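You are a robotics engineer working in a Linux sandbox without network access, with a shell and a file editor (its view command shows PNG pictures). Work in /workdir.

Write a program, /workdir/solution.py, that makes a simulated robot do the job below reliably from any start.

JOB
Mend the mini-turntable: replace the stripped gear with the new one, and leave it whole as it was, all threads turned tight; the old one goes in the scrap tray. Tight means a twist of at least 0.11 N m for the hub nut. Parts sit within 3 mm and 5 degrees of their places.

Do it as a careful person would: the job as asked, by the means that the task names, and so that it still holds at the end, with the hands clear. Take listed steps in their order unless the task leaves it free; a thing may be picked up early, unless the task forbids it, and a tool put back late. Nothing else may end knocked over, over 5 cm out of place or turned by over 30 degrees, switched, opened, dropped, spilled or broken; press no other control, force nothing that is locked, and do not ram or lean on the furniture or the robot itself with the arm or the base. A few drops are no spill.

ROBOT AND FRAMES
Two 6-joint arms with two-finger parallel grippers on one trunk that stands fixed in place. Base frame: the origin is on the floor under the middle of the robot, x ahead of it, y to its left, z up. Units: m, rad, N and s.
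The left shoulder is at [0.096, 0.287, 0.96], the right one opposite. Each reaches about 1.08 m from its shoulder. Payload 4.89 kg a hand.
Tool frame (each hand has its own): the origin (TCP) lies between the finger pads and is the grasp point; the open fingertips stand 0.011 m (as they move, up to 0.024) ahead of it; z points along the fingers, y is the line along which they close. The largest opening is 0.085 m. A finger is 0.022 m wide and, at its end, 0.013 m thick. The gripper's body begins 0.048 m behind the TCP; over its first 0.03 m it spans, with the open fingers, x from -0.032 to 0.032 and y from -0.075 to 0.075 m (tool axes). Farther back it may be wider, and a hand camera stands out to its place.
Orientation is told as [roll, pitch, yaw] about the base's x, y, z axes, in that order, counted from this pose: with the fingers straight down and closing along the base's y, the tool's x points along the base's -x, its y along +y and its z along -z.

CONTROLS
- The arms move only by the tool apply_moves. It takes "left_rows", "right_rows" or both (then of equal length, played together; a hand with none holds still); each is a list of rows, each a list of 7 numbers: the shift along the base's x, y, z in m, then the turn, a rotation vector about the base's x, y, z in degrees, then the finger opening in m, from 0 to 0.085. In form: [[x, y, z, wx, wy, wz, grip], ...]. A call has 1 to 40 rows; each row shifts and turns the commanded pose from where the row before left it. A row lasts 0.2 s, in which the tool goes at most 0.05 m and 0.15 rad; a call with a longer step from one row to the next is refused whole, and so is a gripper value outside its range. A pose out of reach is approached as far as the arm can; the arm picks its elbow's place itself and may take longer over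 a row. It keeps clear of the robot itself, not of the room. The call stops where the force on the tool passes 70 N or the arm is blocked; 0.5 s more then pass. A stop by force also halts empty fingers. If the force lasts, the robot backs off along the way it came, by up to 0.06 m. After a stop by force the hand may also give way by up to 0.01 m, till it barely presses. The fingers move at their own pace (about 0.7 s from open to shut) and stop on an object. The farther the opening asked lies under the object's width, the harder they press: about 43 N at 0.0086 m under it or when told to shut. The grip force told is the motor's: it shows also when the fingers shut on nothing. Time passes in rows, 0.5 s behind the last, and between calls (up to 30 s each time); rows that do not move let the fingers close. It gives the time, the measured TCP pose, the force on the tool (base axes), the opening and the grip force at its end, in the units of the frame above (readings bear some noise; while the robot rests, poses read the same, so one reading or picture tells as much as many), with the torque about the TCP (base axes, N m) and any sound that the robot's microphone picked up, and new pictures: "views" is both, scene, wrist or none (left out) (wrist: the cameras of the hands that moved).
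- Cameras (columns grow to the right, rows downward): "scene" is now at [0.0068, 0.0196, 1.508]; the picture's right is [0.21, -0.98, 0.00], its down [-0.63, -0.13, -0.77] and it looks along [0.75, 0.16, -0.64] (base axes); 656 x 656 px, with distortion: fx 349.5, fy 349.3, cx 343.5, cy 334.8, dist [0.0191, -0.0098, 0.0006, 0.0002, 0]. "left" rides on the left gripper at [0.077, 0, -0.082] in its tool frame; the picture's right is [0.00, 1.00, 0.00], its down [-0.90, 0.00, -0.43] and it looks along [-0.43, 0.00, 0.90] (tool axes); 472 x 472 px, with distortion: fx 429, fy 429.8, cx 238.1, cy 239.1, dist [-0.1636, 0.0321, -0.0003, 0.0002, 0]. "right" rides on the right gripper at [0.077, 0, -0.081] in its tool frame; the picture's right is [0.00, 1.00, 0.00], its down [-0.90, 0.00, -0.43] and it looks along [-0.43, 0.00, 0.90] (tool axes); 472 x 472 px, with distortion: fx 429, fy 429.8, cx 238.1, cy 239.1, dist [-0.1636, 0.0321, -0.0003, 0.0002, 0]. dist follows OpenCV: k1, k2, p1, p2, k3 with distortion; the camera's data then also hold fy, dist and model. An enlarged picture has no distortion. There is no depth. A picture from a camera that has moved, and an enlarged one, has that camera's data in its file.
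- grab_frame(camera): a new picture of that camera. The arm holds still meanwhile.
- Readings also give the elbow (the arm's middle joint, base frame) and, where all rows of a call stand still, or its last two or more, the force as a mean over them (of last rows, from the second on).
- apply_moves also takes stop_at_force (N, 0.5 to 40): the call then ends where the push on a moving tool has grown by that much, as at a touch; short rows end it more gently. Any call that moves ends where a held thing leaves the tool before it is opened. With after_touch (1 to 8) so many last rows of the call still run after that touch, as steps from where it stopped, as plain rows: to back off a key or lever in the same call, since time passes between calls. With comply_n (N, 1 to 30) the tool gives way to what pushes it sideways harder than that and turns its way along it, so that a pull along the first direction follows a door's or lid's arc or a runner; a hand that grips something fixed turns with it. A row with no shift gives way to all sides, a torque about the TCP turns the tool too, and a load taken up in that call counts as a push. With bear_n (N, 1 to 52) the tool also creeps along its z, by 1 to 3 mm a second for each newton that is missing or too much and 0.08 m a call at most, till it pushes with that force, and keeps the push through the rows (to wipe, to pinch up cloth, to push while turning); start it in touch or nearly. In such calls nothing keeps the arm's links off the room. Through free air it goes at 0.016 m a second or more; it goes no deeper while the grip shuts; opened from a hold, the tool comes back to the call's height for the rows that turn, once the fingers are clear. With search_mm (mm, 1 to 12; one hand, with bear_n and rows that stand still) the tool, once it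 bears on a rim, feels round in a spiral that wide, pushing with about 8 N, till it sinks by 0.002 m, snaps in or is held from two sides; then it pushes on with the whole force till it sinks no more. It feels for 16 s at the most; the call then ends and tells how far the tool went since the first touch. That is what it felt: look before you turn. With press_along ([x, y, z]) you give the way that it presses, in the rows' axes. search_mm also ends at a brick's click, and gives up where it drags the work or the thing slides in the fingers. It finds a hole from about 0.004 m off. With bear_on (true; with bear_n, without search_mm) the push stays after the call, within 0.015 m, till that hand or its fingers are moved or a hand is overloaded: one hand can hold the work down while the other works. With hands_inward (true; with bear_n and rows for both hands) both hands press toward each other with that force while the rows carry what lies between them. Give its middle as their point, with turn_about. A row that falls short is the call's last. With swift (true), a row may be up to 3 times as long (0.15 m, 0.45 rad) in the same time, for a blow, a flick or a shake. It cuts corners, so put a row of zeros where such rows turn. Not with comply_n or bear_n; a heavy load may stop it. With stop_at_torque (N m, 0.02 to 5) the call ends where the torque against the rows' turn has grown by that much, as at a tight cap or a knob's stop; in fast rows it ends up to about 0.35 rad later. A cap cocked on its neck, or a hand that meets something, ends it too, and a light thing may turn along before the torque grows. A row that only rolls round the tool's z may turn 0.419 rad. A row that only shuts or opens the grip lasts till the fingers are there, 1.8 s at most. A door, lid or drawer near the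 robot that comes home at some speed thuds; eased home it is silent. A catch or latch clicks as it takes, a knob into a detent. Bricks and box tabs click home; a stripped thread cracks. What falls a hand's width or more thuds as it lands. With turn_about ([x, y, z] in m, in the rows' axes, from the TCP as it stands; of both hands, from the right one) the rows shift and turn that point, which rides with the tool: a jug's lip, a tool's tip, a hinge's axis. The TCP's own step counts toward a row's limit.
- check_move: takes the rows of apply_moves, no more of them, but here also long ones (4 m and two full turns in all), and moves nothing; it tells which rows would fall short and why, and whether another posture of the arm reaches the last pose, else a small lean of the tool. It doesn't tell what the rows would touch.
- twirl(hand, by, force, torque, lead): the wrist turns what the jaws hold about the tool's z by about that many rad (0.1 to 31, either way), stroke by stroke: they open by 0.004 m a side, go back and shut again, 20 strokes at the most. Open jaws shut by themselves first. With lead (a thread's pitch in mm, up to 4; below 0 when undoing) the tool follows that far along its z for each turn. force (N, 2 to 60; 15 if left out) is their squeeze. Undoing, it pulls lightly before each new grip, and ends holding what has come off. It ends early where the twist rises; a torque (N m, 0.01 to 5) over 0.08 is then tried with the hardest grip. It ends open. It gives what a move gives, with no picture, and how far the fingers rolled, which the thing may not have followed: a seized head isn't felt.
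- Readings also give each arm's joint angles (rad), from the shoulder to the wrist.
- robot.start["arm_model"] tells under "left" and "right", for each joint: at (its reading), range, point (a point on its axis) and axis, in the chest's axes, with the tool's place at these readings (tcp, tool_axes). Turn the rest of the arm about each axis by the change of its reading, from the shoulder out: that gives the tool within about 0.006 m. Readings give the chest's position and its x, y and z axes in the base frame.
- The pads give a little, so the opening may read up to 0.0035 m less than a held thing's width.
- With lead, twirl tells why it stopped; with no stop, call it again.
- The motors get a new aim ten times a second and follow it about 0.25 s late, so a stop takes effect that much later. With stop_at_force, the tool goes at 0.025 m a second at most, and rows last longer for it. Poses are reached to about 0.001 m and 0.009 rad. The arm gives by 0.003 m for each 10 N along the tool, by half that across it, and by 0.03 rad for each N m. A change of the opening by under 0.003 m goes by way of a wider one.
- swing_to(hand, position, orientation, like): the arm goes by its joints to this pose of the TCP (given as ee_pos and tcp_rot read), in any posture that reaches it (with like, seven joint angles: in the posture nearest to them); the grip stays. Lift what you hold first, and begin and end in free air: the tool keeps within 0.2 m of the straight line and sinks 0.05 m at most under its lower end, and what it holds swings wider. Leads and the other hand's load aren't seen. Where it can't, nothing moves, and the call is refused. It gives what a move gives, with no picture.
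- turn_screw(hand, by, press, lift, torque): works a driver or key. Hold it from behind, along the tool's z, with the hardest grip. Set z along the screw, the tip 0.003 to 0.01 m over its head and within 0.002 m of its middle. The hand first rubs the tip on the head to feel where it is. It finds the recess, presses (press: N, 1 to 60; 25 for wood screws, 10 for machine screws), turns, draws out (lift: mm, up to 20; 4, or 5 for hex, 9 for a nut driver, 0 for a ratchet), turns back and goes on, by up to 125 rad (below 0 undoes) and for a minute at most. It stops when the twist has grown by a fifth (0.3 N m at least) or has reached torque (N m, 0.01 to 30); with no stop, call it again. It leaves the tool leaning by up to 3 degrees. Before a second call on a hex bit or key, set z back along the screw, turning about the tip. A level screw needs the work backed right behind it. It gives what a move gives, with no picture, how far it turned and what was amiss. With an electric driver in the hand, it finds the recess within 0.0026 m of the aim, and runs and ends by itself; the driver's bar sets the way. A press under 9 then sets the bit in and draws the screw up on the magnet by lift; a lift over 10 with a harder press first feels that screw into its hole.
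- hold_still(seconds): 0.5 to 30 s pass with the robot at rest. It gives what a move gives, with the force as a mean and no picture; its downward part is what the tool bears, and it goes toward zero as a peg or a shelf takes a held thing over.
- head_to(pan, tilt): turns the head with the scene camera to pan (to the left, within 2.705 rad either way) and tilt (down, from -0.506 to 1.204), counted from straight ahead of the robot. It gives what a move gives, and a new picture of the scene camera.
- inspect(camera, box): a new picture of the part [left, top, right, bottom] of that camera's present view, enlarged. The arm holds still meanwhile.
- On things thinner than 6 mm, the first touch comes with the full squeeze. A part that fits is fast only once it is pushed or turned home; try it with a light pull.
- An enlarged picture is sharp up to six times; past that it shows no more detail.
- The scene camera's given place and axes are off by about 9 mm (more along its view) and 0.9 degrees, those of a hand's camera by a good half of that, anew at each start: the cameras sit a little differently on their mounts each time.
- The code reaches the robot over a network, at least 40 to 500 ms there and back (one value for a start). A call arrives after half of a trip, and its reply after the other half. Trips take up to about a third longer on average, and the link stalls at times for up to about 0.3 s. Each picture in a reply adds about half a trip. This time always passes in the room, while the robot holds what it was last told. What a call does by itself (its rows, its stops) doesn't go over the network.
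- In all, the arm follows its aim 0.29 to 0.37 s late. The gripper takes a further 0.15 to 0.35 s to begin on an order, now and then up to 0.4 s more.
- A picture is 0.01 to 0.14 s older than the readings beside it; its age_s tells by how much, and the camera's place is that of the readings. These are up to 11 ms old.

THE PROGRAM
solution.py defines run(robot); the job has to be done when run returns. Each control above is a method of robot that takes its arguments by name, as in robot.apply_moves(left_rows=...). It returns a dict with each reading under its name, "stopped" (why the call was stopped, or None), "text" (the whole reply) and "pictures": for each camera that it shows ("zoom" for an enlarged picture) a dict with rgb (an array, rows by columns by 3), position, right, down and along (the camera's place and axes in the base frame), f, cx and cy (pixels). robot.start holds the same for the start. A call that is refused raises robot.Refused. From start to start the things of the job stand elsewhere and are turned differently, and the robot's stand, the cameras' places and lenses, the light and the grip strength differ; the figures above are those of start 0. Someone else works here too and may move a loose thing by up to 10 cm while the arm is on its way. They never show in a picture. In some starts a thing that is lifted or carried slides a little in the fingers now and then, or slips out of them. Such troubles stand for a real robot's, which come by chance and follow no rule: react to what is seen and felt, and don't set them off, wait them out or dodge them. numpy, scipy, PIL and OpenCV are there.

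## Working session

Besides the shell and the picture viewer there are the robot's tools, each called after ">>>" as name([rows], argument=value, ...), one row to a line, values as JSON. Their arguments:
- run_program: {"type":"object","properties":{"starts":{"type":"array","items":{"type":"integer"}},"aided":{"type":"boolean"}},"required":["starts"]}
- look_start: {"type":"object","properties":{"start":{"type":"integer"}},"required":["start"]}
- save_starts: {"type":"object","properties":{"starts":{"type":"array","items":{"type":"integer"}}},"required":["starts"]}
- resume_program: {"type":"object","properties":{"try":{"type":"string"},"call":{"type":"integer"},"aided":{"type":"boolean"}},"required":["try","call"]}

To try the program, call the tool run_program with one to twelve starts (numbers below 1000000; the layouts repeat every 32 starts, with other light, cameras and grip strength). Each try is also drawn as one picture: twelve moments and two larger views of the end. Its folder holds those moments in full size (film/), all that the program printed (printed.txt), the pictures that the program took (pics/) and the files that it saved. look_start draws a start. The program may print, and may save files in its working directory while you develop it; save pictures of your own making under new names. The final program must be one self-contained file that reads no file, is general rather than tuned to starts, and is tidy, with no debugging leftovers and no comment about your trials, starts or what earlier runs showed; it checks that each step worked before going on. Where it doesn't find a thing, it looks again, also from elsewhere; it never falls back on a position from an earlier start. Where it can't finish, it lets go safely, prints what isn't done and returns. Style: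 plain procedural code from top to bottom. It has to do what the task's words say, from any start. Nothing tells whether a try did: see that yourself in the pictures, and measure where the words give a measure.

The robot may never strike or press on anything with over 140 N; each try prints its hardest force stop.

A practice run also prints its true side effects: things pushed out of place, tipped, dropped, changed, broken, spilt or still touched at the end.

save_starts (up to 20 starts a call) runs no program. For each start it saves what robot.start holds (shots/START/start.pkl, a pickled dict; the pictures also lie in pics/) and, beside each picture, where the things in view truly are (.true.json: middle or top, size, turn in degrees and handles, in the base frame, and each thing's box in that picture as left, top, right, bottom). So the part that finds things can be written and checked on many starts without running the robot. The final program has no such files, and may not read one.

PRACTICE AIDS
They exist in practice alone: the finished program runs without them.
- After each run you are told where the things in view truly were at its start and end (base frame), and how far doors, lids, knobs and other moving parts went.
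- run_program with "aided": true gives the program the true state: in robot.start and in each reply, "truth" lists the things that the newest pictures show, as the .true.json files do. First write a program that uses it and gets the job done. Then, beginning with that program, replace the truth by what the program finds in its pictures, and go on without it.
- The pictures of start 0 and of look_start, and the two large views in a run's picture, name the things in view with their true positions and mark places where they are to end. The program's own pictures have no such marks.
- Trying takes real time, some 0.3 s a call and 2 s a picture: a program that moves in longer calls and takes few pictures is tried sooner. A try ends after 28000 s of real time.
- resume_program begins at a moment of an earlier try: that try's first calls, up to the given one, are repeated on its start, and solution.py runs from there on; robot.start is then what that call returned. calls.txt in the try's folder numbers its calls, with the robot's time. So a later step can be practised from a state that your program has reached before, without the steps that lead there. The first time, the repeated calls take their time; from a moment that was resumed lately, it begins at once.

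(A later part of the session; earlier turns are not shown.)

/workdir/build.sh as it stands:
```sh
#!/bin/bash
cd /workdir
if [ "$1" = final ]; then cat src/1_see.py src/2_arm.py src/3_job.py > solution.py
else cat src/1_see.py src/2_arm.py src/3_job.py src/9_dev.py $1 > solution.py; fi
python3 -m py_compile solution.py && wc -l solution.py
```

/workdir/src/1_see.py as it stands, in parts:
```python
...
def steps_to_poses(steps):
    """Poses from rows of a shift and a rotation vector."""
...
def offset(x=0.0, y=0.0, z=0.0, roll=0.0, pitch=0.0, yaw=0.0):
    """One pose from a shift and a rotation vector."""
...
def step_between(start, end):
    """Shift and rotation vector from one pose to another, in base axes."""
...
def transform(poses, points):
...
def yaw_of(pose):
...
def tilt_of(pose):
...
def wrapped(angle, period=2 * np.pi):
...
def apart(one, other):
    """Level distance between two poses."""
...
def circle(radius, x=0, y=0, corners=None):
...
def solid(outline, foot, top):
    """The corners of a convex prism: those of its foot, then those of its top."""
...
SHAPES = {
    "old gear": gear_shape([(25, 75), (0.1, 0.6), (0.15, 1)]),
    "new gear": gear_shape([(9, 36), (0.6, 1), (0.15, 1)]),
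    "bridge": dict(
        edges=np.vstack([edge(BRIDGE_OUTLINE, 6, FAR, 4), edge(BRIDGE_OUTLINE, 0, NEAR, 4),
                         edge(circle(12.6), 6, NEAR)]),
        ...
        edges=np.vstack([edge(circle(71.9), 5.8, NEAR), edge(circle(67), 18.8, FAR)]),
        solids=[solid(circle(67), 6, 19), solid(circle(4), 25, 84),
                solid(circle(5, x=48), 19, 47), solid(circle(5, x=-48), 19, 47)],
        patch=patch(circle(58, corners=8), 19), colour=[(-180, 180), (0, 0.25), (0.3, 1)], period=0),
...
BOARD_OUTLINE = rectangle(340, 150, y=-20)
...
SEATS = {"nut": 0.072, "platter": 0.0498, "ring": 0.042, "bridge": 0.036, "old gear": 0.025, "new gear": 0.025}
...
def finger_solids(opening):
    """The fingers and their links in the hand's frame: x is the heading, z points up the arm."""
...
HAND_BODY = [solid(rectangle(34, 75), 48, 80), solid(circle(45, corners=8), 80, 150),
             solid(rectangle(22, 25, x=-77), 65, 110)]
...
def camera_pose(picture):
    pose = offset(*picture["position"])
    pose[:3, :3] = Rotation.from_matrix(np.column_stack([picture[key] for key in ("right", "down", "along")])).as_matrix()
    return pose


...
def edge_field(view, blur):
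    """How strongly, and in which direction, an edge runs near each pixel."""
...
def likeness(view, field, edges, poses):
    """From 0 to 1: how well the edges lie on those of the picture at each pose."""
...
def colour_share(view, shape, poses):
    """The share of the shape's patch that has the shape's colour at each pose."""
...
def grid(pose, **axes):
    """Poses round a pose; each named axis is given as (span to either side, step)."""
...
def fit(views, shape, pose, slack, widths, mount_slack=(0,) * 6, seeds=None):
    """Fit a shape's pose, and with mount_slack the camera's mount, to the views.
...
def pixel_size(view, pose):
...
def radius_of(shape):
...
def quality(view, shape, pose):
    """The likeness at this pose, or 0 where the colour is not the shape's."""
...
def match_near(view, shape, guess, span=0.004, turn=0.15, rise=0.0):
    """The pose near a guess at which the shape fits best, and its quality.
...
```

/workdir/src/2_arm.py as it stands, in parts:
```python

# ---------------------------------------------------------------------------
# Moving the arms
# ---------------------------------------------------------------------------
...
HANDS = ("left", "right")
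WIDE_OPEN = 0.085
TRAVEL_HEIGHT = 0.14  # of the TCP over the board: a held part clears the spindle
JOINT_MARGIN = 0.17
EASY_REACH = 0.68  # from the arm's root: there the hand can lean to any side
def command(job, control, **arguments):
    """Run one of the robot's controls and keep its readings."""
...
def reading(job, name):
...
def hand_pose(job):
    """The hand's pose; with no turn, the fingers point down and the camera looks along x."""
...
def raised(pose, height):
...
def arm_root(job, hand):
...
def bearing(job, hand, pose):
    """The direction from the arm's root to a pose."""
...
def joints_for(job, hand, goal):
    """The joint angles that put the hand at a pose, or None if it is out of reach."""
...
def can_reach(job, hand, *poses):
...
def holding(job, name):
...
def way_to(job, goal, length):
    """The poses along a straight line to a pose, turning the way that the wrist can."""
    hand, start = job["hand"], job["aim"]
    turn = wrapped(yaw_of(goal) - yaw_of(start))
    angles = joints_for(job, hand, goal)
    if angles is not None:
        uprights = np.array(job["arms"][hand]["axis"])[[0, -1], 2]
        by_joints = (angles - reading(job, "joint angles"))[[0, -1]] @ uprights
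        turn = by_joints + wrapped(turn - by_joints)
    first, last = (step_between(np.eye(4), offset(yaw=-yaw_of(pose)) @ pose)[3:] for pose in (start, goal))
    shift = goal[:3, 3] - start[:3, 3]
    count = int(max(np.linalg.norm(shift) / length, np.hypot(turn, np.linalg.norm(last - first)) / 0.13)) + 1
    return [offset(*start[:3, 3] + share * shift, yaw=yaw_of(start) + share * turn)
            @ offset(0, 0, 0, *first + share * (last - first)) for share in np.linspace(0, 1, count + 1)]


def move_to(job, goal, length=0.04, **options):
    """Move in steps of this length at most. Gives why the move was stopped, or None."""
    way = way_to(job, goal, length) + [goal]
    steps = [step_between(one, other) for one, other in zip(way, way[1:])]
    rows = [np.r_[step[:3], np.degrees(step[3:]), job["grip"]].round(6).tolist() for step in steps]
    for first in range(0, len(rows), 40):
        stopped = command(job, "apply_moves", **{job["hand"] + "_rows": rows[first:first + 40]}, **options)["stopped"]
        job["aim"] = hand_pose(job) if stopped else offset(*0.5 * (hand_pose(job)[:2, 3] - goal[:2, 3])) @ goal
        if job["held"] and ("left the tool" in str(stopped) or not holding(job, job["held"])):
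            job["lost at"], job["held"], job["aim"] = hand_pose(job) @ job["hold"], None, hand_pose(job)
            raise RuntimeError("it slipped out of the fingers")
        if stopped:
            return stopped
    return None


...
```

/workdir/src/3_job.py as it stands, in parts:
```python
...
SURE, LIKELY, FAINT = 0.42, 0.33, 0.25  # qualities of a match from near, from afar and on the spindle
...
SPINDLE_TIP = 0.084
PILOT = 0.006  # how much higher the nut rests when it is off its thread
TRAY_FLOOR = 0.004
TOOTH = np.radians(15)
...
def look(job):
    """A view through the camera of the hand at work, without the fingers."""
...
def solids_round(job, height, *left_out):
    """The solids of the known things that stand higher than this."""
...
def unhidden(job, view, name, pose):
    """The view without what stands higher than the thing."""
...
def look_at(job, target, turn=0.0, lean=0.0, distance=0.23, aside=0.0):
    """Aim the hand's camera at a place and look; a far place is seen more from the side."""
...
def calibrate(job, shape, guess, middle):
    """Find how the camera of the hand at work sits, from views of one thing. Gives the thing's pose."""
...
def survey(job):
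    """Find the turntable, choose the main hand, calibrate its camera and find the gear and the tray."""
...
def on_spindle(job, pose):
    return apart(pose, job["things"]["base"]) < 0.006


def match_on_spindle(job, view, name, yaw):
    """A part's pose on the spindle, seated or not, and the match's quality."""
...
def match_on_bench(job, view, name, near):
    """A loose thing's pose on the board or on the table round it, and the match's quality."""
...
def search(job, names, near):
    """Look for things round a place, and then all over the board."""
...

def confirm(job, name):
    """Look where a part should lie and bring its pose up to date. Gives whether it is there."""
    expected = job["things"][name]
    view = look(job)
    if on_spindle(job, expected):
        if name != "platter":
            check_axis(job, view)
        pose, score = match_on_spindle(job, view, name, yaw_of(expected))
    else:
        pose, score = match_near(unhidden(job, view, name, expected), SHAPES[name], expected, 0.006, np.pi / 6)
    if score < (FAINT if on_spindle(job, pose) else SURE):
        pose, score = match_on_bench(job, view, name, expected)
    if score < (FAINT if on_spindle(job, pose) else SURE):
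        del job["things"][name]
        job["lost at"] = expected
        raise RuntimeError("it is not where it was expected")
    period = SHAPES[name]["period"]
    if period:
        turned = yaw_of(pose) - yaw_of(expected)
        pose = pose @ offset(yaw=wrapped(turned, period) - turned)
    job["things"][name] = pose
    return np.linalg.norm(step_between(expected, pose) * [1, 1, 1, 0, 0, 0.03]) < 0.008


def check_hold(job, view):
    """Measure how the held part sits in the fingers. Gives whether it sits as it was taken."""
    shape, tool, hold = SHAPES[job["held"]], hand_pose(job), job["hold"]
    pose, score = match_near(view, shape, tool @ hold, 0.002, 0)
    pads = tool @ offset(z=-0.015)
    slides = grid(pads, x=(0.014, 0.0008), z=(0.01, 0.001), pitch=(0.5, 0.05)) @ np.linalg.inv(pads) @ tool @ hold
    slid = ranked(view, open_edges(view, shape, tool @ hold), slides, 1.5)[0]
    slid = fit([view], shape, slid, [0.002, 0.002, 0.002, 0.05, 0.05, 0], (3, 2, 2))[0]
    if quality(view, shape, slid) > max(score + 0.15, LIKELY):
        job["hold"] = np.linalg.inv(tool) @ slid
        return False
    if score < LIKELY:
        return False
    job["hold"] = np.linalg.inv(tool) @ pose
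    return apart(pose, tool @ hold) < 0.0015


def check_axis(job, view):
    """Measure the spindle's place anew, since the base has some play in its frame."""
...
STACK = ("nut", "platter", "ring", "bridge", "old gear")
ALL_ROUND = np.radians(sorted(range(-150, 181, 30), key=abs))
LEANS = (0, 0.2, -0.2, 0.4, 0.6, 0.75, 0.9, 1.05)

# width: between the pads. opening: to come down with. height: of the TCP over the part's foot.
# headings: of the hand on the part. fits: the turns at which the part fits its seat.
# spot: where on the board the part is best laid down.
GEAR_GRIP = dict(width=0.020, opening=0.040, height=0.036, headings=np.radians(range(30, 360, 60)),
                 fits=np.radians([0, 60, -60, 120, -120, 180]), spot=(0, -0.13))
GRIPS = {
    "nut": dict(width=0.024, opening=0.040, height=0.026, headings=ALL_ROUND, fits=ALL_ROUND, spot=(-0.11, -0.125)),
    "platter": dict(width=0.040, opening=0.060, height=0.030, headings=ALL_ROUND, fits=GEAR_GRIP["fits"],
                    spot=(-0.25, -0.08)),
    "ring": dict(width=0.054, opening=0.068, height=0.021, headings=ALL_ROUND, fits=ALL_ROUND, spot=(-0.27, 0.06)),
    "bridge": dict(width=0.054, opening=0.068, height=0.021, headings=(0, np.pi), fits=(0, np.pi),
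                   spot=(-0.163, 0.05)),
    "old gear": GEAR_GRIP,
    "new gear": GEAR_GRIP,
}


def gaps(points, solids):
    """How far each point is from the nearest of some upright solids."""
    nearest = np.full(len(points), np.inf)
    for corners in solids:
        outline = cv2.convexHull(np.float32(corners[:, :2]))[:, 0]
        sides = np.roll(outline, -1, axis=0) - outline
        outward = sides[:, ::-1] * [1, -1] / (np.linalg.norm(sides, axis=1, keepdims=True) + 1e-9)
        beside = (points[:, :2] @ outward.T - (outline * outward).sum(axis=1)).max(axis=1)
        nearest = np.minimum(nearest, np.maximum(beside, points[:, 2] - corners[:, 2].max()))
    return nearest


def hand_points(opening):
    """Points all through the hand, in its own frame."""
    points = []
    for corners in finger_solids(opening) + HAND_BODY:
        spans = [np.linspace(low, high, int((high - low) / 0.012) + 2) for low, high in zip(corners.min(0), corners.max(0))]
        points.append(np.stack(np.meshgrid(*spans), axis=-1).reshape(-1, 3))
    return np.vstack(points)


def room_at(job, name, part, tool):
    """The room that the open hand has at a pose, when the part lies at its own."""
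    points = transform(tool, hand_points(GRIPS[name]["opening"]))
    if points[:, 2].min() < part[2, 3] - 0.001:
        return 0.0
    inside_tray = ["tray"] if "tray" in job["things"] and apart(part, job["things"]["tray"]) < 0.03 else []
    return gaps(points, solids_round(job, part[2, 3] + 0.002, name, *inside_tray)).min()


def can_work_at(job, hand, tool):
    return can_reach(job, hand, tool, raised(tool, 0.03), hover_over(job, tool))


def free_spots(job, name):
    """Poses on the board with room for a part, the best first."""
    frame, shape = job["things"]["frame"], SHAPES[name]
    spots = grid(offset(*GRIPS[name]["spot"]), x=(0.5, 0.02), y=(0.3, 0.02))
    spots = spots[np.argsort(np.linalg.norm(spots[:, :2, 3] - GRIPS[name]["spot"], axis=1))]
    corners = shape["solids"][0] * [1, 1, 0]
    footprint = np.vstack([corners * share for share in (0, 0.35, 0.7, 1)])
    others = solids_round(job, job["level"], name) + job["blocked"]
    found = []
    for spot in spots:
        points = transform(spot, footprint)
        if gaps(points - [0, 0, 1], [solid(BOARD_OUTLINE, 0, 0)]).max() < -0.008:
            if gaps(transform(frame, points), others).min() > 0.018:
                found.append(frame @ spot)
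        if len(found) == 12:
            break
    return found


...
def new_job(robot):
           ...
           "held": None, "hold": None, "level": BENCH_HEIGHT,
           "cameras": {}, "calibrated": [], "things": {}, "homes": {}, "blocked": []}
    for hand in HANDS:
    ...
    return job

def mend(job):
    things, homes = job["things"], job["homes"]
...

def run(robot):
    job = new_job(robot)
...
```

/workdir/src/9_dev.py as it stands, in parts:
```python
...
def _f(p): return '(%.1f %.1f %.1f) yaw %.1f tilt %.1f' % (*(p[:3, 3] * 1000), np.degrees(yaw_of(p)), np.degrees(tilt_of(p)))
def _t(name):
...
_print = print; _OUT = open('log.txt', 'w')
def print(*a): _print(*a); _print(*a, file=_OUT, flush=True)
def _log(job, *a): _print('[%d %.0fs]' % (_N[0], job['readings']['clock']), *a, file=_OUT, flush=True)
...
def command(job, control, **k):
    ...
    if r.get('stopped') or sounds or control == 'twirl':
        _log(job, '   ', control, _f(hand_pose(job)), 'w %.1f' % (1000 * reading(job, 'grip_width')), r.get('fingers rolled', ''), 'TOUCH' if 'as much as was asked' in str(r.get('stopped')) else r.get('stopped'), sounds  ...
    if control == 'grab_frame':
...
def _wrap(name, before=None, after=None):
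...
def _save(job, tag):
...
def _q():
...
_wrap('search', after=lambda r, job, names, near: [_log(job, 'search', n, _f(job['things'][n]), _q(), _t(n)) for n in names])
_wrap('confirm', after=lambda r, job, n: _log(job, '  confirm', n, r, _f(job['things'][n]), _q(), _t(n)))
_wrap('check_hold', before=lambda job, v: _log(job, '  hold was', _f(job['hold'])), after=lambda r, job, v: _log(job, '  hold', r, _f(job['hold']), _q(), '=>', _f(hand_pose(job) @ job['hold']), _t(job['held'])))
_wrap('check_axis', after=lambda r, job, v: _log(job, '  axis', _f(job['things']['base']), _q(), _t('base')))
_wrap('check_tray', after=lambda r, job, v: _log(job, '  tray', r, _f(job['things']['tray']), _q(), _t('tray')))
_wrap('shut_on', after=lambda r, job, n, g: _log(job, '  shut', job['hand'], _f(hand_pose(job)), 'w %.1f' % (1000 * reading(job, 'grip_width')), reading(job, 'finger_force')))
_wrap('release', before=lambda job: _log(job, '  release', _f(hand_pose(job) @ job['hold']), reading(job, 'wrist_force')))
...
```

View /workdir/v/m.png

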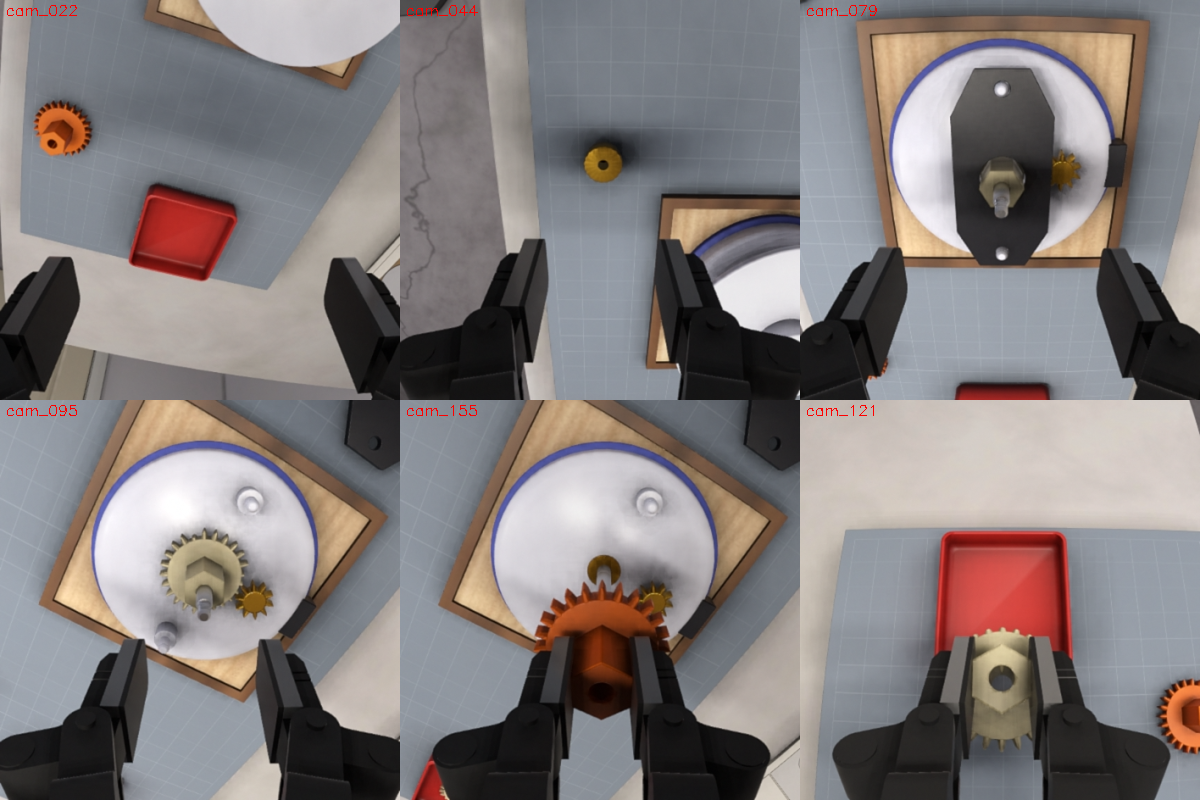

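```bash
cd /workdir && python3 - <<'EOF'
p='src/1_see.py'; s=open(p).read()
s=s.replace('''        solids=[solid(circle(67), 6, 19), solid(circle(4), 25, 84),
                solid(circle(5, x=48), 19, 47), solid(circle(5, x=-48), 19, 47)],''','''        solids=[solid(circle(67), 6, 19), solid(circle(4), 25, 84), solid(circle(5, x=48), 19, 47),
                solid(circle(5, x=-48), 19, 47), solid(circle(12, y=36), 19, 33)],''')
s=s.replace('''    pose[:3, :3] = Rotation.from_matrix(np.column_stack([picture[key] for key in ("right", "down", "along")])).as_matrix()
''','''    axes = np.column_stack([picture[key] for key in ("right", "down", "along")])
    pose[:3, :3] = Rotation.from_matrix(axes).as_matrix()
''')
s+='''

def match_any_way(views, shape, places):
    """The pose near one of the places, with any turn and tilt, that best fits all views, and its quality."""
    random = np.random.default_rng(0)
    radius, pixel = radius_of(shape), pixel_size(views[0], places[0])
    edges = shape["edges"][::max(1, len(shape["edges"]) // 60)]
    shares = np.min([colour_share(view, shape, places) for view in views], axis=0)
    if shares.max() < 0.35:
        return places[0], 0.0
    seeds = places[random.choice(np.flatnonzero(shares >= 0.35), 4000)]
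    spread = np.array([radius / 16] * 3 + [0.3, 0.3, shape["period"]])
    for count, blur in zip((600, 300, 150, 80, 40, 20, 10, 6), np.geomspace(radius / 10 / pixel, 1.5, 8)):
        steps = random.normal(size=(len(seeds), max(5, 6000 // len(seeds)), 6)) * spread
        steps[:, 0] = 0
        poses = np.repeat(seeds, steps.shape[1], axis=0) @ steps_to_poses(steps.reshape(-1, 6) * [1, 1, 1, 1, 1, 0])
        poses = poses @ steps_to_poses(steps.reshape(-1, 6) * [0, 0, 0, 0, 0, 1])
        scores = sum(likeness(view, edge_field(view, blur), edges, poses) + 0.3 * colour_share(view, shape, poses)
                     for view in views).reshape(len(seeds), -1)
        seeds = poses.reshape(len(seeds), -1, 4, 4)[np.arange(len(seeds)), scores.argmax(axis=1)]
        seeds = seeds[np.argsort(-scores.max(axis=1))[:count]]
        spread = 0.6 * blur * pixel * np.array([1, 1, 1.5, 2 / radius, 2 / radius, bool(shape["period"]) / radius])
    slack = [0.005, 0.005, 0.005, 0.2, 0.2, 0.2 * bool(shape["period"])]
    poses = [fit(views, shape, seed, slack, (4, 3, 2))[0] for seed in seeds]
    scores = [np.mean([quality(view, shape, pose) for view in views]) for pose in poses]
    return poses[np.argmax(scores)], max(scores)
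'''
open(p,'w').write(s)

p='src/2_arm.py'; s=open(p).read()
a=s.index('def move_to('); 
s=s[:a]+'''def follow(job, way, **options):
    """Move the hand through these poses. Gives why the move was stopped, or None."""
    poses = [job["aim"], *way, way[-1]]
    steps = [step_between(one, other) for one, other in zip(poses, poses[1:])]
    rows = [np.r_[step[:3], np.degrees(step[3:]), job["grip"]].round(6).tolist() for step in steps]
    for first in range(0, len(rows), 40):
        stopped = command(job, "apply_moves", **{job["hand"] + "_rows": rows[first:first + 40]}, **options)["stopped"]
        job["aim"] = hand_pose(job)
        if job["held"] and ("left the tool" in str(stopped) or not holding(job, job["held"])):
            job["lost at"], job["held"] = hand_pose(job) @ job["hold"], None
            raise RuntimeError("it slipped out of the fingers")
        if stopped:
            return stopped
    # A miss is part drift and part jitter of the joints, so half of it is believed.
    job["aim"] = offset(*0.5 * step_between(way[-1], hand_pose(job))[:3]) @ way[-1]
    return None


def set_grip(job, opening):
    job["grip"] = opening
    follow(job, [job["aim"]])


def go_to(job, goal, within=0.002):
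    """Move through free air, and correct a miss of more than within."""
    for _ in range(3):
        stopped = follow(job, way_to(job, goal, 0.04))
        if stopped:
            raise RuntimeError(stopped)
        miss = abs(step_between(goal, hand_pose(job)))
        if miss[3:].max() > 0.012:
            job["aim"] = hand_pose(job)
        elif miss[:3].max() < within:
            return
    if miss[:3].max() > 0.003 or miss[3:].max() > 0.03:
        raise RuntimeError("the hand did not get to its place")


def feel_to(job, goal, force, length=0.005):
    """Go straight to a pose, but stop at a touch. Gives how far short of it the hand was stopped."""
    if follow(job, way_to(job, goal, length), stop_at_force=force):
        return np.linalg.norm(step_between(goal, hand_pose(job))[:3])
    return 0.0


def legs_to(job, goal):
    """The poses on the way to a goal: where the hand cannot turn at arm's length, it is drawn in first."""
    hand = job["hand"]
    if can_reach(job, hand, *way_to(job, goal, 0.04)):
        return [goal]
    drawn_in = []
    for pose in (job["aim"], goal):
        outward = pose[:2, 3] - arm_root(job, hand)[:2, 3]
        drawn_in.append(offset(*outward * min(0, EASY_REACH / np.linalg.norm(outward) - 1)) @ pose)
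    return drawn_in + [goal]


def travel_to(job, goal):
    """Move the empty hand high over the board."""
    for leg in legs_to(job, goal):
        go_to(job, leg)


def above(tool, height):
    """A pose over another in the plane of the pads, from which the fingers pass by a part's sides."""
    up = np.array([0, 0, 1]) - tool[2, 1] * tool[:3, 1]
    return offset(*height * up / np.linalg.norm(up)) @ tool


def hover_over(job, tool):
    """Where the hand waits and looks before it comes down to a pose."""
    back = max(0.04, (job["level"] + TRAVEL_HEIGHT - tool[2, 3] - 0.03) / tool[2, 2])
    return above(tool, 0.03) @ offset(z=back)


def back_away(job):
    """Take the open hand off a part and up to where it can travel."""
    tool = job["aim"]
    if tool[2, 3] < job["level"] + TRAVEL_HEIGHT - 0.005:
        go_to(job, above(tool, 0.03), 0.003)
        go_to(job, hover_over(job, tool))


def park(job):
    """Take the hand at work away to the front of its own arm's root."""
    travel_to(job, arm_root(job, job["hand"]) @ offset(x=0.38, z=0.17))


def take_up(job, hand):
    """Make this the hand at work."""
    job["hand"], job["grip"] = hand, WIDE_OPEN
    job["aim"] = hand_pose(job)


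def use_hand(job, hand):
    if hand != job["hand"]:
        park(job)
        take_up(job, hand)
'''
s=s.replace('''for share in np.linspace(0, 1, count + 1)]''','''for share in np.arange(1, count + 1) / count]''')
s=s.replace('''TRAVEL_HEIGHT = 0.14  # of the TCP over the board: a held part clears the spindle''','''TRAVEL_HEIGHT = 0.14  # of the empty hand's TCP over the board''')
open(p,'w').write(s)

p='src/3_job.py'; s=open(p).read()
# ---- search for fallen parts, confirm
a=s.index('def confirm(job, name):'); b=s.index('def check_hold(')
s=s[:a]+'''def lies_flat(job, pose):
    return tilt_of(pose) < 0.05 and abs(pose[2, 3] - job["level"]) < 0.003


def search_fallen(job, name):
    """Look from three sides for a part that may lie askew on other things, then all over the board."""
    use_hand(job, job["main"])
    set_grip(job, WIDE_OPEN)
    shape, lost_at = SHAPES[name], job["lost at"]
    step = max(0.003, radius_of(shape) / 8)
    for near in (lost_at, job["things"]["base"]):
        centre = offset(*near[:2, 3], job["level"] + 0.03, yaw=yaw_of(lost_at))
        views = [look_at(job, centre, turn, lean, 0.27) for turn, lean in ((0, -0.1), (1.2, 0.1), (-1.2, 0.1))]
        views = [view for view in views if view]
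        if len(views) < 2:
            continue
        pose, score = match_any_way(views, shape, grid(centre, x=(0.12, step), y=(0.12, step), z=(0.048, step)))
        if score >= LIKELY:
            if not shape["period"]:
                pose = pose @ offset(yaw=yaw_of(lost_at) - yaw_of(pose))
            if lies_flat(job, pose) or on_spindle(job, pose):
                pose = offset(*pose[:3, 3], yaw=yaw_of(pose))
            job["things"][name] = pose
            return
    search(job, [name], lost_at)


def confirm(job, name, view):
    """Bring a thing's pose up to date from a view. Gives whether it is still where it was."""
    expected = job["things"][name]
    if on_spindle(job, expected):
        if name != "platter":
            check_axis(job, view)
        pose, score = match_on_spindle(job, view, name, yaw_of(expected))
    else:
        pose, score = match_near(unhidden(job, view, name, expected), SHAPES[name], expected, 0.006, np.pi / 6)
    if score < (FAINT if on_spindle(job, pose) else LIKELY):
        pose, score = match_on_bench(job, view, name, expected)
        if score < SURE:
            job["lost at"] = job["things"].pop(name)
            raise RuntimeError(f"the {name} is not where it was expected")
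    period = SHAPES[name]["period"]
    if period:
        turned = yaw_of(pose) - yaw_of(expected)
        pose = pose @ offset(yaw=wrapped(turned, period) - turned)
    job["things"][name] = pose
    return np.linalg.norm(step_between(expected, pose) * [1, 1, 1, 0, 0, 0.03]) < 0.008


'''+s[b:]
s=s.replace('''    return apart(pose, job["things"]["base"]) < 0.006
''','''    return apart(pose, job["things"]["base"]) < 0.005 and tilt_of(pose) < 0.07
''')
# ---- grips
a=s.index('# width: between the pads.'); b=s.index('def gaps(')
s=s[:a]+'''# width: between the pads. opening: to come down with. height: of the TCP over the part's foot.
# headings: of the hand on the part. fits: the turns at which the part fits its seat.
# tries: turns to try, in degrees, where it does not go down. spot: where on the board it is best laid.
GEAR_GRIP = dict(width=0.020, opening=0.040, height=0.036, headings=np.radians(range(30, 360, 60)),
                 fits=np.radians([0, 60, -60, 120, -120, 180]), tries=[0, 3, -3, 6, -6], spot=(0, -0.13))
GRIPS = {
    "nut": dict(width=0.024, opening=0.040, height=0.026, headings=ALL_ROUND, fits=ALL_ROUND,
                tries=[0, 0], spot=(-0.2, 0.095)),
    "platter": dict(width=0.040, opening=0.060, height=0.030, headings=ALL_ROUND, fits=GEAR_GRIP["fits"],
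                    tries=sorted(range(-28, 33, 4), key=abs), spot=(-0.25, -0.08)),
    "ring": dict(width=0.054, opening=0.068, height=0.021, headings=ALL_ROUND, fits=ALL_ROUND,
                 tries=[0, 0], spot=(-0.27, 0.045)),
    "bridge": dict(width=0.054, opening=0.068, height=0.021, headings=(0, np.pi), fits=(0, np.pi),
                   tries=[0, 1, -1, 2, -2], spot=(-0.163, 0.025)),
    "old gear": GEAR_GRIP,
    "new gear": GEAR_GRIP,
}


'''+s[b:]
a=s.index('def hand_points('); b=s.index('# ---------------------------------------------------------------------------\n# The job')
s=s[:a]+'''def hand_points(opening):
    """Points all through the hand, in its own frame."""
    points = []
    for corners in finger_solids(opening) + HAND_BODY:
        bounds = zip(corners.min(axis=0), corners.max(axis=0))
        spans = [np.linspace(low, high, int((high - low) / 0.012) + 2) for low, high in bounds]
        points.append(np.stack(np.meshgrid(*spans), axis=-1).reshape(-1, 3))
    return np.vstack(points)


def part_points(name):
    """Points all through a part, in its own frame."""
    outside = np.vstack([SHAPES[name]["edges"][::2, :3], *SHAPES[name]["solids"]])
    return np.vstack([outside, outside[::3] * [0.6, 0.6, 1], outside[::6] * [0.25, 0.25, 1]])


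def in_tray(job, pose):
    return "tray" in job["things"] and apart(pose, job["things"]["tray"]) < 0.03 and pose[2, 3] < job["level"] + 0.01


def room_at(job, name, part, tool):
    """The room that the open hand has at a pose, when the part lies at its own."""
    points = transform(tool, hand_points(GRIPS[name]["opening"]))
    ground = transform(part, part_points(name))[:, 2].min()
    if points[:, 2].min() < ground - 0.001:
        return -1.0
    return gaps(points, solids_round(job, ground + 0.002, name, "tray" if in_tray(job, part) else name)).min()


def can_work_at(job, hand, tool):
    return can_reach(job, hand, tool, above(tool, 0.03), hover_over(job, tool))


def free_spots(job, name):
    """Poses on the board with room for a part, the best first."""
    frame = job["things"]["frame"]
    spots = grid(offset(*GRIPS[name]["spot"]), x=(0.5, 0.02), y=(0.3, 0.02))
    spots = spots[np.argsort(np.linalg.norm(spots[:, :2, 3] - GRIPS[name]["spot"], axis=1))]
    footprint = part_points(name) * [1, 1, 0]
    others = solids_round(job, job["level"], name) + job["blocked"]
    found = []
    for spot in spots:
        points = transform(spot, footprint)
        if gaps(points - [0, 0, 1], [solid(BOARD_OUTLINE, 0, 0)]).max() < -0.008:
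            if gaps(transform(frame, points), others).min() > 0.016:
                found.append(frame @ spot)
        if len(found) == 16:
            break
    return found


def goals_for(job, name, destination):
    """The poses at which a part may end on the spindle, in the tray or on the board, the best first."""
    things = job["things"]
    if destination == "spindle":
        seat = offset(*things["base"][:3, 3], yaw=yaw_of(job["homes"][name]))
        return [seat @ offset(z=SEATS[name] + PILOT * (name == "nut"), yaw=turn) for turn in GRIPS[name]["fits"]]
    if destination == "tray":
        return [things["tray"] @ offset(z=TRAY_FLOOR, yaw=turn) for turn in ALL_ROUND]
    turns = GRIPS[name]["fits"] if name == "bridge" else ALL_ROUND
    return [spot @ offset(yaw=turn) for spot in free_spots(job, name) for turn in turns]


def choose_goal(job, hand, name, hold, goals, start):
    """A goal to which the hand can bring a part that it holds so, or None.

    Of the goals at the best place, the one that asks the least turn from the start is taken.
    """
    places = [tuple(goal[:2, 3].round(4)) for goal in goals]
    costs = [places.index(place) + 0.1 * abs(wrapped(yaw_of(goal) - yaw_of(start))) * (not on_spindle(job, goal))
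             for place, goal in zip(places, goals)]
    for index in np.argsort(costs, kind="stable"):
        tool = goals[index] @ np.linalg.inv(hold)
        if can_work_at(job, hand, tool) and room_at(job, name, goals[index], tool) > 0.003:
            return goals[index]
    return None


def choose_grip(job, name, destination):
    """The hand, and its pose in the part's frame, that brings a part to a destination, or None.

    Work on the spindle is done upright with the main hand. Far places are reached by
    leaning the hand about the line of its pads, so that the part stays level.
    """
    part, grip = job["things"][name], GRIPS[name]
    upright = destination == "spindle" or on_spindle(job, part)
    options = []
    for lean in LEANS[:1] if upright else LEANS:
        corner = 0.012 * np.cos(lean) + 0.011 * abs(np.sin(lean))
        for heading in grip["headings"]:
            pose = offset(z=grip["height"] - 0.024 + corner, yaw=heading) @ offset(pitch=lean) @ offset(z=0.012)
            tool = part @ pose
            room = room_at(job, name, part, tool)
            if room < (0.003 if destination == "spindle" else -0.002):
                continue
            misses = sum(np.linalg.norm(step_between(tool, miss) * [1, 1, 1, 0.02, 0.02, 0.02]) < 0.01
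                         for miss in job["misses"])
            cost = (2 * abs(lean) + tilt_of(tool) + 2 * abs(tool[2, 1]) + 2 * misses
                    + 60 * max(0, 0.012 - room) + 600 * max(0, 0.003 - room))
            for hand in [job["main"]] if upright else HANDS:
                twist = abs(wrapped(yaw_of(tool) - bearing(job, hand, part)))
                options.append((cost + 0.2 * twist + 1.5 * (hand != job["main"]), hand, pose))
    goals = goals_for(job, name, destination)
    for _, hand, pose in sorted(options, key=lambda option: option[0]):
        if can_work_at(job, hand, part @ pose):
            if choose_goal(job, hand, name, np.linalg.inv(pose), goals, part) is not None:
                return hand, pose
    return None


# ---------------------------------------------------------------------------
# Taking, carrying and laying down
# ---------------------------------------------------------------------------

TOUCH = 4.0  # N
OVER_BOARD, OVER_THINGS, BESIDE_THINGS = 0.025, 0.015, 0.018  # the room kept round a carried part


def come_down_on(job, name, grip):
    """Bring the open fingers round a part. Gives False if the look from above shows it elsewhere."""
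    job["grip"] = GRIPS[name]["opening"]
    travel_to(job, hover_over(job, job["things"][name] @ grip))
    if not confirm(job, name, look(job)):
        return False
    tool = job["things"][name] @ grip
    go_to(job, above(tool, 0.03))
    if feel_to(job, tool, TOUCH) > 0.0035:
        job["misses"].append(tool)
        raise RuntimeError("the fingers met something on their way down")
    if apart(tool, hand_pose(job)) > 0.0008:
        go_to(job, offset(*(tool - job["aim"])[:2, 3]) @ job["aim"])
    return True


def shut_on(job, name, grip):
    """Shut the fingers on a part and note how it sits in them."""
    set_grip(job, 0)
    if not holding(job, name):
        job["misses"].append(hand_pose(job))
        raise RuntimeError("the fingers did not get hold of it")
    part = job["things"].pop(name)
    if on_spindle(job, part):
        job["homes"].setdefault(name, part)
    job["held"], job["hold"] = name, np.linalg.inv(grip)
    job["hold"][[0, 2], 3] = (np.linalg.inv(hand_pose(job)) @ part)[[0, 2], 3]


def carrying_rise(job, tool):
    """How much higher than at this pose the hand must be to carry its part clear of everything."""
    points = np.vstack([hand_points(GRIPS[job["held"]]["width"]), transform(job["hold"], part_points(job["held"]))])
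    points = transform(tool, points)
    rise = job["level"] + OVER_BOARD - points[:, 2].min()
    for corners in solids_round(job, job["level"]):
        near = gaps(points - [0, 0, 1], [corners]) < BESIDE_THINGS
        if near.any():
            rise = max(rise, corners[:, 2].max() + OVER_THINGS - points[near, 2].min())
    return rise


def lift(job):
    """Lift the held part off the spindle, or off whatever it lies on."""
    rise = carrying_rise(job, job["aim"])
    if rise > 0.003 and feel_to(job, raised(job["aim"], rise), 12) > 0.005:
        raise RuntimeError("it is held down")


def carry_over(job, tool):
    """Carry the held part to above a pose of the hand, low, so that it cannot fall far."""
    for leg in legs_to(job, raised(tool, carrying_rise(job, tool))):
        way = [job["aim"]] + way_to(job, leg, 0.015)
        least = np.array([pose[2, 3] + carrying_rise(job, pose) for pose in way])
        rows_apart = abs(np.arange(len(way)) - np.arange(len(way))[:, None])
        heights = (least - 0.025 * rows_apart).max(axis=1)
        way = [raised(pose, height - pose[2, 3]) for pose, height in zip(way, heights)]
        stopped = follow(job, way_to(job, way[0], 0.025) + way[1:])
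        if stopped:
            raise RuntimeError(stopped)


def release(job):
    """Open the fingers and note the part where the hand has put it."""
    name, part = job["held"], hand_pose(job) @ job["hold"]
    height = part[2, 3] if on_spindle(job, part) else job["level"] + TRAY_FLOOR * in_tray(job, part)
    job["things"][name] = offset(*part[:2, 3], height, yaw=yaw_of(part))
    job["held"] = None
    set_grip(job, GRIPS[name]["opening"])


def seat_part(job, seat):
    """Slide the held part down the spindle. Where it sticks, feel round in a spiral, then try it turned."""
    grip = np.linalg.inv(job["hold"])
    height = (seat @ grip)[2, 3]
    over = job["level"] + SPINDLE_TIP + 0.005 - seat[2, 3]
    for turn in np.radians(GRIPS[job["held"]]["tries"]):
        go_to(job, seat @ offset(z=over, yaw=turn) @ grip, 0.001)
        if feel_to(job, seat @ offset(z=-0.002, yaw=turn) @ grip, TOUCH, 0.002) == 0:
            return
        while hand_pose(job)[2, 3] > height + 0.002:
            before = hand_pose(job)[2, 3]
            follow(job, [job["aim"]], bear_n=8, search_mm=3)
            job["aim"] = hand_pose(job)
            if job["aim"][2, 3] > before - 0.0015:
                break
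            seat = offset(*(job["aim"] @ job["hold"] - seat)[:2, 3]) @ seat
        else:
            return
        over = job["aim"][2, 3] - height + 0.005
        go_to(job, seat @ offset(z=over, yaw=turn) @ grip)
    raise RuntimeError("it does not go down to its seat")


def set_down(job, goal):
    """Lower the held part until it stands on the board or in the tray."""
    short = feel_to(job, raised(goal, -0.002) @ np.linalg.inv(job["hold"]), TOUCH, 0.003)
    if short > 0.015:
        job["blocked"].append(transform(goal, SHAPES[job["held"]]["solids"][0]))
        raise RuntimeError("something is in its way")


def lay(job, destination):
    """Bring the held part to the spindle, the tray or the board, let go and look at it."""
    name = job["held"]
    lift(job)
    goals = goals_for(job, name, destination)
    goal = choose_goal(job, job["hand"], name, job["hold"], goals, hand_pose(job) @ job["hold"])
    if goal is None:
        raise RuntimeError(f"it cannot be brought to the {destination}")
    carry_over(job, goal @ np.linalg.inv(job["hold"]))
    if destination == "spindle":
        view = look(job)
        if not check_hold(job, view):
            raise RuntimeError("it has slid in the fingers")
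        check_axis(job, view)
        seat_part(job, offset(*(job["things"]["base"] - goal)[:2, 3]) @ goal)
    else:
        set_down(job, goal)
    release(job)
    back_away(job)
    view = look(job)
    if destination == "tray":
        confirm(job, "tray", view)
    confirm(job, name, view)


def let_go(job):
    """After a mishap: lay a held part on the board, open the fingers and lift the hand."""
    try:
        if job["held"]:
            lay(job, "board")
    except RuntimeError as trouble:
        print("While laying it on the board:", trouble)
        if job["held"]:
            feel_to(job, raised(job["aim"], job["level"] - job["aim"][2, 3]), TOUCH)
            release(job)
    set_grip(job, max(0.04, min(WIDE_OPEN, reading(job, "grip_width") + 0.012)))
    back_away(job)


def lies_at(job, name, destination):
    part = job["things"][name]
    if destination == "spindle":
        return on_spindle(job, part) and part[2, 3] < job["level"] + SEATS[name] + PILOT * (name == "nut") + 0.0025
    if destination == "tray":
        return in_tray(job, part)
    return lies_flat(job, part)


def pick_up(job, name, destination):
    """Take a part. Gives where this grip can bring it, or None if the part has been moved meanwhile."""
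    part = job["things"][name]
    choice = choose_grip(job, name, destination) if lies_flat(job, part) or on_spindle(job, part) else None
    if choice is None:
        destination, choice = "board", choose_grip(job, name, "board")
    if choice is None:
        job["lost at"] = job["things"].pop(name)
        raise RuntimeError("no hand can get at it")
    hand, grip = choice
    use_hand(job, hand)
    if hand not in job["calibrated"]:
        job["things"][name] = calibrate(job, SHAPES[name], part, 0.015)
    if not come_down_on(job, name, grip):
        return None
    shut_on(job, name, grip)
    return destination


def carry(job, name, destination):
    """Bring a part to the spindle, the tray or the board, by way of the board if one grip does not do."""
    for _ in range(10):
        try:
            stop = destination
            if not job["held"]:
                if "tray" not in job["things"]:
                    search(job, ["tray"], job["lost at"])
                if name not in job["things"]:
                    search_fallen(job, name)
                if lies_at(job, name, destination):
                    return
                stop = pick_up(job, name, destination)
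            if stop:
                lay(job, stop)
        except RuntimeError as trouble:
            print(f"{name}: {trouble}; trying again")
            let_go(job)
    raise RuntimeError(f"the {name} could not be brought to the {destination}")


# ---------------------------------------------------------------------------
# The hub nut
# ---------------------------------------------------------------------------

PITCH = 1.0  # mm
TIGHT = 0.16  # N m, safely over the 0.11 asked for


def reach_nut(job):
    """Bring the main hand's open fingers round the nut on the spindle."""
    use_hand(job, job["main"])
    nut = job["things"]["nut"]
    for _ in range(3):
        try:
            grip = offset(z=GRIPS["nut"]["height"], yaw=bearing(job, job["hand"], nut) - yaw_of(nut))
            if come_down_on(job, "nut", grip) and on_spindle(job, job["things"]["nut"]):
                return
        except RuntimeError as trouble:
            print(f"nut: {trouble}; trying again")
        job["things"].setdefault("nut", nut)
        back_away(job)
    raise RuntimeError("the hand cannot get at the hub nut")


def turn_nut(job, by, rise, **options):
    """Twirl the nut, which stands so far over its seat. Gives why that stopped and the angle turned."""
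    nut = job["things"]["nut"]
    height = job["level"] + SEATS["nut"] + rise + GRIPS["nut"]["height"]
    go_to(job, offset(*nut[:2, 3], height, yaw=bearing(job, job["hand"], nut)), 0.0015)
    reply = command(job, "twirl", hand=job["hand"], by=by, force=30, lead=float(np.sign(by)) * PITCH, **options)
    job["grip"], job["aim"] = GRIPS["nut"]["opening"], hand_pose(job)
    return str(reply["stopped"]), abs(reply["fingers rolled"])


def undo_nut(job):
    """Undo the hub nut until it comes off its thread; it is then held."""
    reach_nut(job)
    turned = 0.0
    for _ in range(7):
        why, angle = turn_nut(job, -14, min(PILOT, turned * PITCH / 1000 / (2 * np.pi)))
        turned += angle
        if "come off" in why:
            job["things"]["nut"] = hand_pose(job) @ offset(z=-GRIPS["nut"]["height"])
            shut_on(job, "nut", offset(z=GRIPS["nut"]["height"]))
            return
    raise RuntimeError("the hub nut does not come off")


def tighten_nut(job):
    """Screw the hub nut down until its twist rises. Gives whether it is then tight and down on the platter."""
    reach_nut(job)
    turned, tight = 0.0, False
    for _ in range(6):
        why, angle = turn_nut(job, 14, max(0.0, PILOT - turned * PITCH / 1000 / (2 * np.pi)), torque=TIGHT)
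        turned, tight = turned + angle, "torque asked for" in why
        if tight:
            break
    back_away(job)
    confirm(job, "nut", look(job))
    return tight and job["things"]["nut"][2, 3] < job["level"] + SEATS["nut"] + 0.002


'''+s[b:]
a=s.index('def mend(job):'); b=s.index('def run(robot):')
s=s[:a]+'''def take_apart(job):
    job["homes"]["nut"] = job["things"]["nut"]
    undo_nut(job)
    for name in ("nut", "platter", "ring", "bridge"):
        carry(job, name, "board")
    carry(job, "old gear", "tray")


def put_together(job):
    """The new gear's teeth go in line with the frame, and the platter's socket follows the gear's hub."""
    things, homes = job["things"], job["homes"]
    old_turn = yaw_of(homes["old gear"])
    homes["new gear"] = offset(yaw=old_turn - wrapped(old_turn - yaw_of(things["frame"]), TOOTH))
    carry(job, "new gear", "spindle")
    homes["platter"] = homes["platter"] @ offset(yaw=wrapped(yaw_of(things["new gear"]) - old_turn, np.pi / 3))
    for name in ("bridge", "ring", "platter"):
        carry(job, name, "spindle")
    for _ in range(3):
        carry(job, "nut", "spindle")
        if tighten_nut(job):
            return
        print("The hub nut did not get tight on the platter; starting it afresh")
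        undo_nut(job)
    raise RuntimeError("the hub nut is not tight")


def mend(job):
    survey(job)
    take_apart(job)
    put_together(job)


'''+s[b:]
s=s.replace('"homes": {}, "blocked": []}','"homes": {}, "blocked": [], "misses": []}')
open(p,'w').write(s)

p='src/9_dev.py'; s=open(p).read()
s=s.replace("_wrap('confirm', after=lambda r, job, n:","_wrap('confirm', after=lambda r, job, n, v:")
s=s.replace("""_wrap('check_tray', after=lambda r, job, v: _log(job, '  tray', r, _f(job['things']['tray']), _q(), _t('tray')))
""","""_wrap('search_fallen', before=lambda job, n: (_log(job, 'FALLEN', n, _f(job['lost at'])), _save(job, 'fallen_' + n)), after=lambda r, job, n: _log(job, 'found', n, _f(job['things'][n]), _t(n)))
_wrap('match_any_way', after=lambda r, views, shape, places: print('   any way', _f(r[0]), round(r[1], 2), _q(), file=_OUT))
""")
s=s.replace("def print(*a): _print(*a); _print(*a, file=_OUT, flush=True)","def print(*a, file=None):\n    if file is None: _print(*a)\n    _print(*a, file=_OUT, flush=True)")
s=s.replace("'TOUCH' if 'as much as was asked' in str(r.get('stopped')) else r.get('stopped')","'TOUCH' if 'as much as was asked' in str(r.get('stopped')) else 'SPIRAL ' + str(r.get('stopped'))[30:75] if 'search_mm' in k else r.get('stopped')")
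open(p,'w').write(s)
EOF
./build.sh && cat t_common.py t_plan.py
```

```text
1432 solution.py
import json,time,glob,pickle,sys,os
exec(open('/workdir/src/1_see.py').read())
from mont import mont
def load(path):
    d=json.load(open(path+'.json')); d['rgb']=cv2.imread(path+'.png')[:,:,::-1].copy(); return d
par=json.load(open('/workdir/par0.json')); M0=offset(*[par[k] for k in ('tx','ty','tz','rx','ry','rz')])
def tool_of(pic,off=(0.077,0,-0.082)):
    R=np.array([pic['right'],pic['down'],pic['along']]).T
    C=np.array([[0,1,0],[-0.9019,0,-0.4319],[-0.4319,0,0.9019]]).T
    T=np.eye(4); T[:3,:3]=R@C.T; T[:3,3]=np.array(pic['position'])-T[:3,:3]@off; return T
def hview(path,opening=0.085,mount=M0):
    pic=load(path); v=make_view(pic,mount); T=tool_of(pic)@np.diag([-1.,1,-1,1]); v['tool']=T
    return covered(v,[transform(T,s) for s in finger_solids(opening)])
def show(v,items,z=2,text=''):
    im=np.uint8(v['smooth'][:,:,::-1]*(0.65+0.35*v['clear'][...,None])); im[...,2]+=np.uint8(30*(1-v['clear']))
    im=cv2.resize(im,None,fx=z,fy=z,interpolation=cv2.INTER_CUBIC)
    for sh,pose in items:
        e=open_edges(v,sh,pose)
        if not len(e): continue
        px,al,ok=trace(v,e,pose[None])
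        for q in px[0][ok[0]]: cv2.circle(im,tuple(np.round(((q+.5)*z-.5)*16).astype(int)),24,(255,0,255),-1,cv2.LINE_AA,4)
    cv2.putText(im,text,(5,25),0,0.8,(0,0,255),2)
    return im
def fmt(p): return '(%.1f %.1f %.1f) yaw %.1f tilt %.1f'%(*(p[:3,3]*1000),np.degrees(yaw_of(p)),np.degrees(tilt_of(p)))
from t_common import *
exec(open('src/2_arm.py').read()); exec(open('src/3_job.py').read())
class R: pass
for i in range(32):
    r=R(); r.start=pickle.load(open(f'shots/{i}/start.pkl','rb')); T={}
    for c in ('scene','left','right'):
        for t in json.load(open(f'shots/{i}/pics/000_{c}.true.json'))['things']: T[t['name']]=t
    P=lambda n,z=0.765:offset(*(T[n].get('centre') or T[n].get('top'))[:2],z,yaw=np.radians(T[n]['yaw']))
    job=new_job(r); f=P('mini-turntable platter'); th=job['things']; t0=time.time()
    job['main']=min(HANDS,key=lambda h:apart(arm_root(job,h),f))
    th.update(frame=f,base=f.copy(),tray=P('scrap tray')); th['new gear']=P('gear'); th.update({n:raised(f,SEATS[n]) for n in STACK})
    job['homes']={n:f for n in SEATS}
    out=[]
    def sim(n,d):
        for k in range(3):
            stop=d; c=choose_grip(job,n,d)
            if c is None: stop='board'; c=choose_grip(job,n,stop)
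            if c is None: out.append(f'{n}: FAIL'); return
            g=choose_goal(job,c[0],n,np.linalg.inv(c[1]),goals_for(job,n,stop))
            if 'gear' in n or tilt_of(c[1])>0: out.append('%s>%s %s %.2f h%d room%d'%(n[:3],stop[:4],c[0][0],step_between(np.eye(4),offset(yaw=-yaw_of(c[1]))@c[1])[4],np.degrees(yaw_of(th[n]@c[1])),1000*room_at(job,n,th[n],th[n]@c[1])))
            th[n]=g
            if stop==d: return
        out.append(f'{n}: LOOP')
    for n in STACK[:4]: sim(n,'board')
    if i==0: print({n:np.round((np.linalg.inv(f)@th[n])[:2,3],3) for n in STACK})
    sim('old gear','tray')
    for n in ('new gear','bridge','ring','platter','nut'): sim(n,'spindle')
    print(i,' | '.join(out),'%.0fs'%(time.time()-t0),[can_reach(job,h,arm_root(job,h)@offset(x=.38,z=.17)) for h in HANDS])
```

```bash
cd /workdir && sed -i 's/goals_for(job,n,stop))$/goals_for(job,n,stop),th[n])/' t_plan.py && python3 - <<'EOF'
s=open('/workdir/t_plan.py').read()
s=s.replace("            th[n]=g\n","""            p0=th.pop(n); job['hand']=c[0]; job['held']=n; job['hold']=np.linalg.inv(c[1]); job['aim']=raised(p0@c[1],carrying_rise(job,p0@c[1]))
            job['readings'][c[0]+'_joint angles']=joints_for(job,c[0],job['aim']); tool=g@c[1]
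            legs=legs_to(job,raised(tool,carrying_rise(job,tool)))
            if len(legs)>1: out.append('LEGS(%s)'%n)
            if stop=='board' and n in STACK[:4] and np.linalg.norm((np.linalg.inv(f)@g)[:2,3]-GRIPS[n]['spot'])>0.001: out.append('%s at %s'%(n,np.round((np.linalg.inv(f)@g)[:2,3],3)))
            job['held']=None
            th[n]=g
""").replace("if 'gear' in n or tilt_of(c[1])>0:","if tilt_of(c[1])>0 or stop!=d:").replace(""",[can_reach(job,h,arm_root(job,h)@offset(x=.38,z=.17)) for h in HANDS])""",")")
open('/workdir/t_plan.py','w').write(s)
EOF
time python3 t_plan.py | cut -c1-200
```

```text
{'nut': array([-0.2  ,  0.095]), 'platter': array([-0.25, -0.08]), 'ring': array([-0.27 ,  0.045]), 'bridge': array([-0.163,  0.025]), 'old gear': array([0., 0.])}
0 old>boar l 0.00 h44 room9 | old>tray l 0.40 h-15 room14 12s
1 old>boar l 0.00 h-15 room6 | old>tray l 0.75 h-135 room31 | LEGS(old gear) | new>boar l -0.20 h-5 room24 20s
2 old>boar l 0.00 h-15 room6 | old>tray l 0.40 h-15 room14 12s
3 old>boar l 0.00 h-15 room6 | old>tray l 0.40 h-15 room14 12s
4  5s
5  4s
6 old>boar l 0.00 h-15 room6 | old>tray l 0.40 h-75 room14 | LEGS(old gear) 10s
7 old>boar l 0.00 h-15 room6 | old>tray l 0.40 h44 room30 11s
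8 old>boar l 0.00 h-15 room6 | old>tray l 0.40 h-15 room14 | new>boar l -0.20 h-17 room34 13s
9 old>boar l 0.00 h-15 room6 | old>tray r 0.40 h44 room30 | new>boar r 0.00 h40 room48 19s
10 old>boar l 0.00 h-15 room6 | old>tray l 0.75 h-135 room31 | LEGS(old gear) | new>boar l -0.20 h-47 room32 17s
11 old>boar l 0.00 h-15 room6 | old>tray l 0.20 h-15 room12 | new>boar l -0.20 h-36 room19 11s
12  4s
13 old>boar l 0.00 h-15 room6 | old>tray l 0.40 h-15 room14 | new>boar l -0.20 h-53 room34 10s
14 old>boar l 0.00 h-15 room6 | old>tray l 0.40 h44 room30 | new>boar l -0.20 h-27 room28 11s
15 old>boar l 0.00 h-15 room6 | old>tray l 0.75 h-135 room31 | LEGS(old gear) | new>boar l -0.20 h-2 room30 15s
16  3s
17  5s
18 old>boar l 0.00 h-15 room6 | old>tray r 0.40 h44 room30 | new>boar l -0.20 h-22 room24 18s
19 old>boar l 0.00 h-15 room6 | old>tray r 0.75 h105 room14 | new>boar l -0.20 h15 room12 22s
20 old>boar l 0.00 h-15 room6 | old>tray l 0.40 h-15 room14 10s
21 old>boar l 0.00 h-15 room6 | old>tray r 0.40 h44 room30 | new>boar r 0.00 h42 room62 19s
22 old>boar l 0.00 h-15 room6 | old>tray l 0.20 h-15 room12 8s
23 old>boar l 0.00 h44 room9 | old>tray l 0.40 h-15 room14 | new>boar l -0.20 h-41 room17 12s
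24 old>boar l 0.00 h-15 room6 | old>tray r 0.40 h44 room30 | new>boar r 0.00 h39 room45 19s
25 old>boar l 0.00 h-15 room6 | old>tray l 0.40 h-75 room14 | LEGS(old gear) | new>boar l -0.20 h-31 room34 12s
26 old>boar l 0.00 h-15 room6 | old>tray l 0.20 h-15 room12 9s
27 old>boar l 0.00 h-15 room6 | old>tray l 0.40 h-75 room14 | LEGS(old gear) | new>boar r 0.00 h28 room33 12s
28 old>boar l 0.00 h-15 room6 | old>tray l 0.60 h-75 room14 | LEGS(old gear) | new>boar l -0.20 h-50 room28 14s
29 old>boar l 0.00 h-15 room6 | old>tray l 0.20 h-15 room12 10s
30 old>boar l 0.00 h-15 room6 | old>tray l 0.20 h-15 room12 8s
31 old>boar l 0.00 h-15 room6 | old>tray l 0.60 h44 room23 13s
real	6m24.751s
user	6m24.146s
sys	0m0.307s
```

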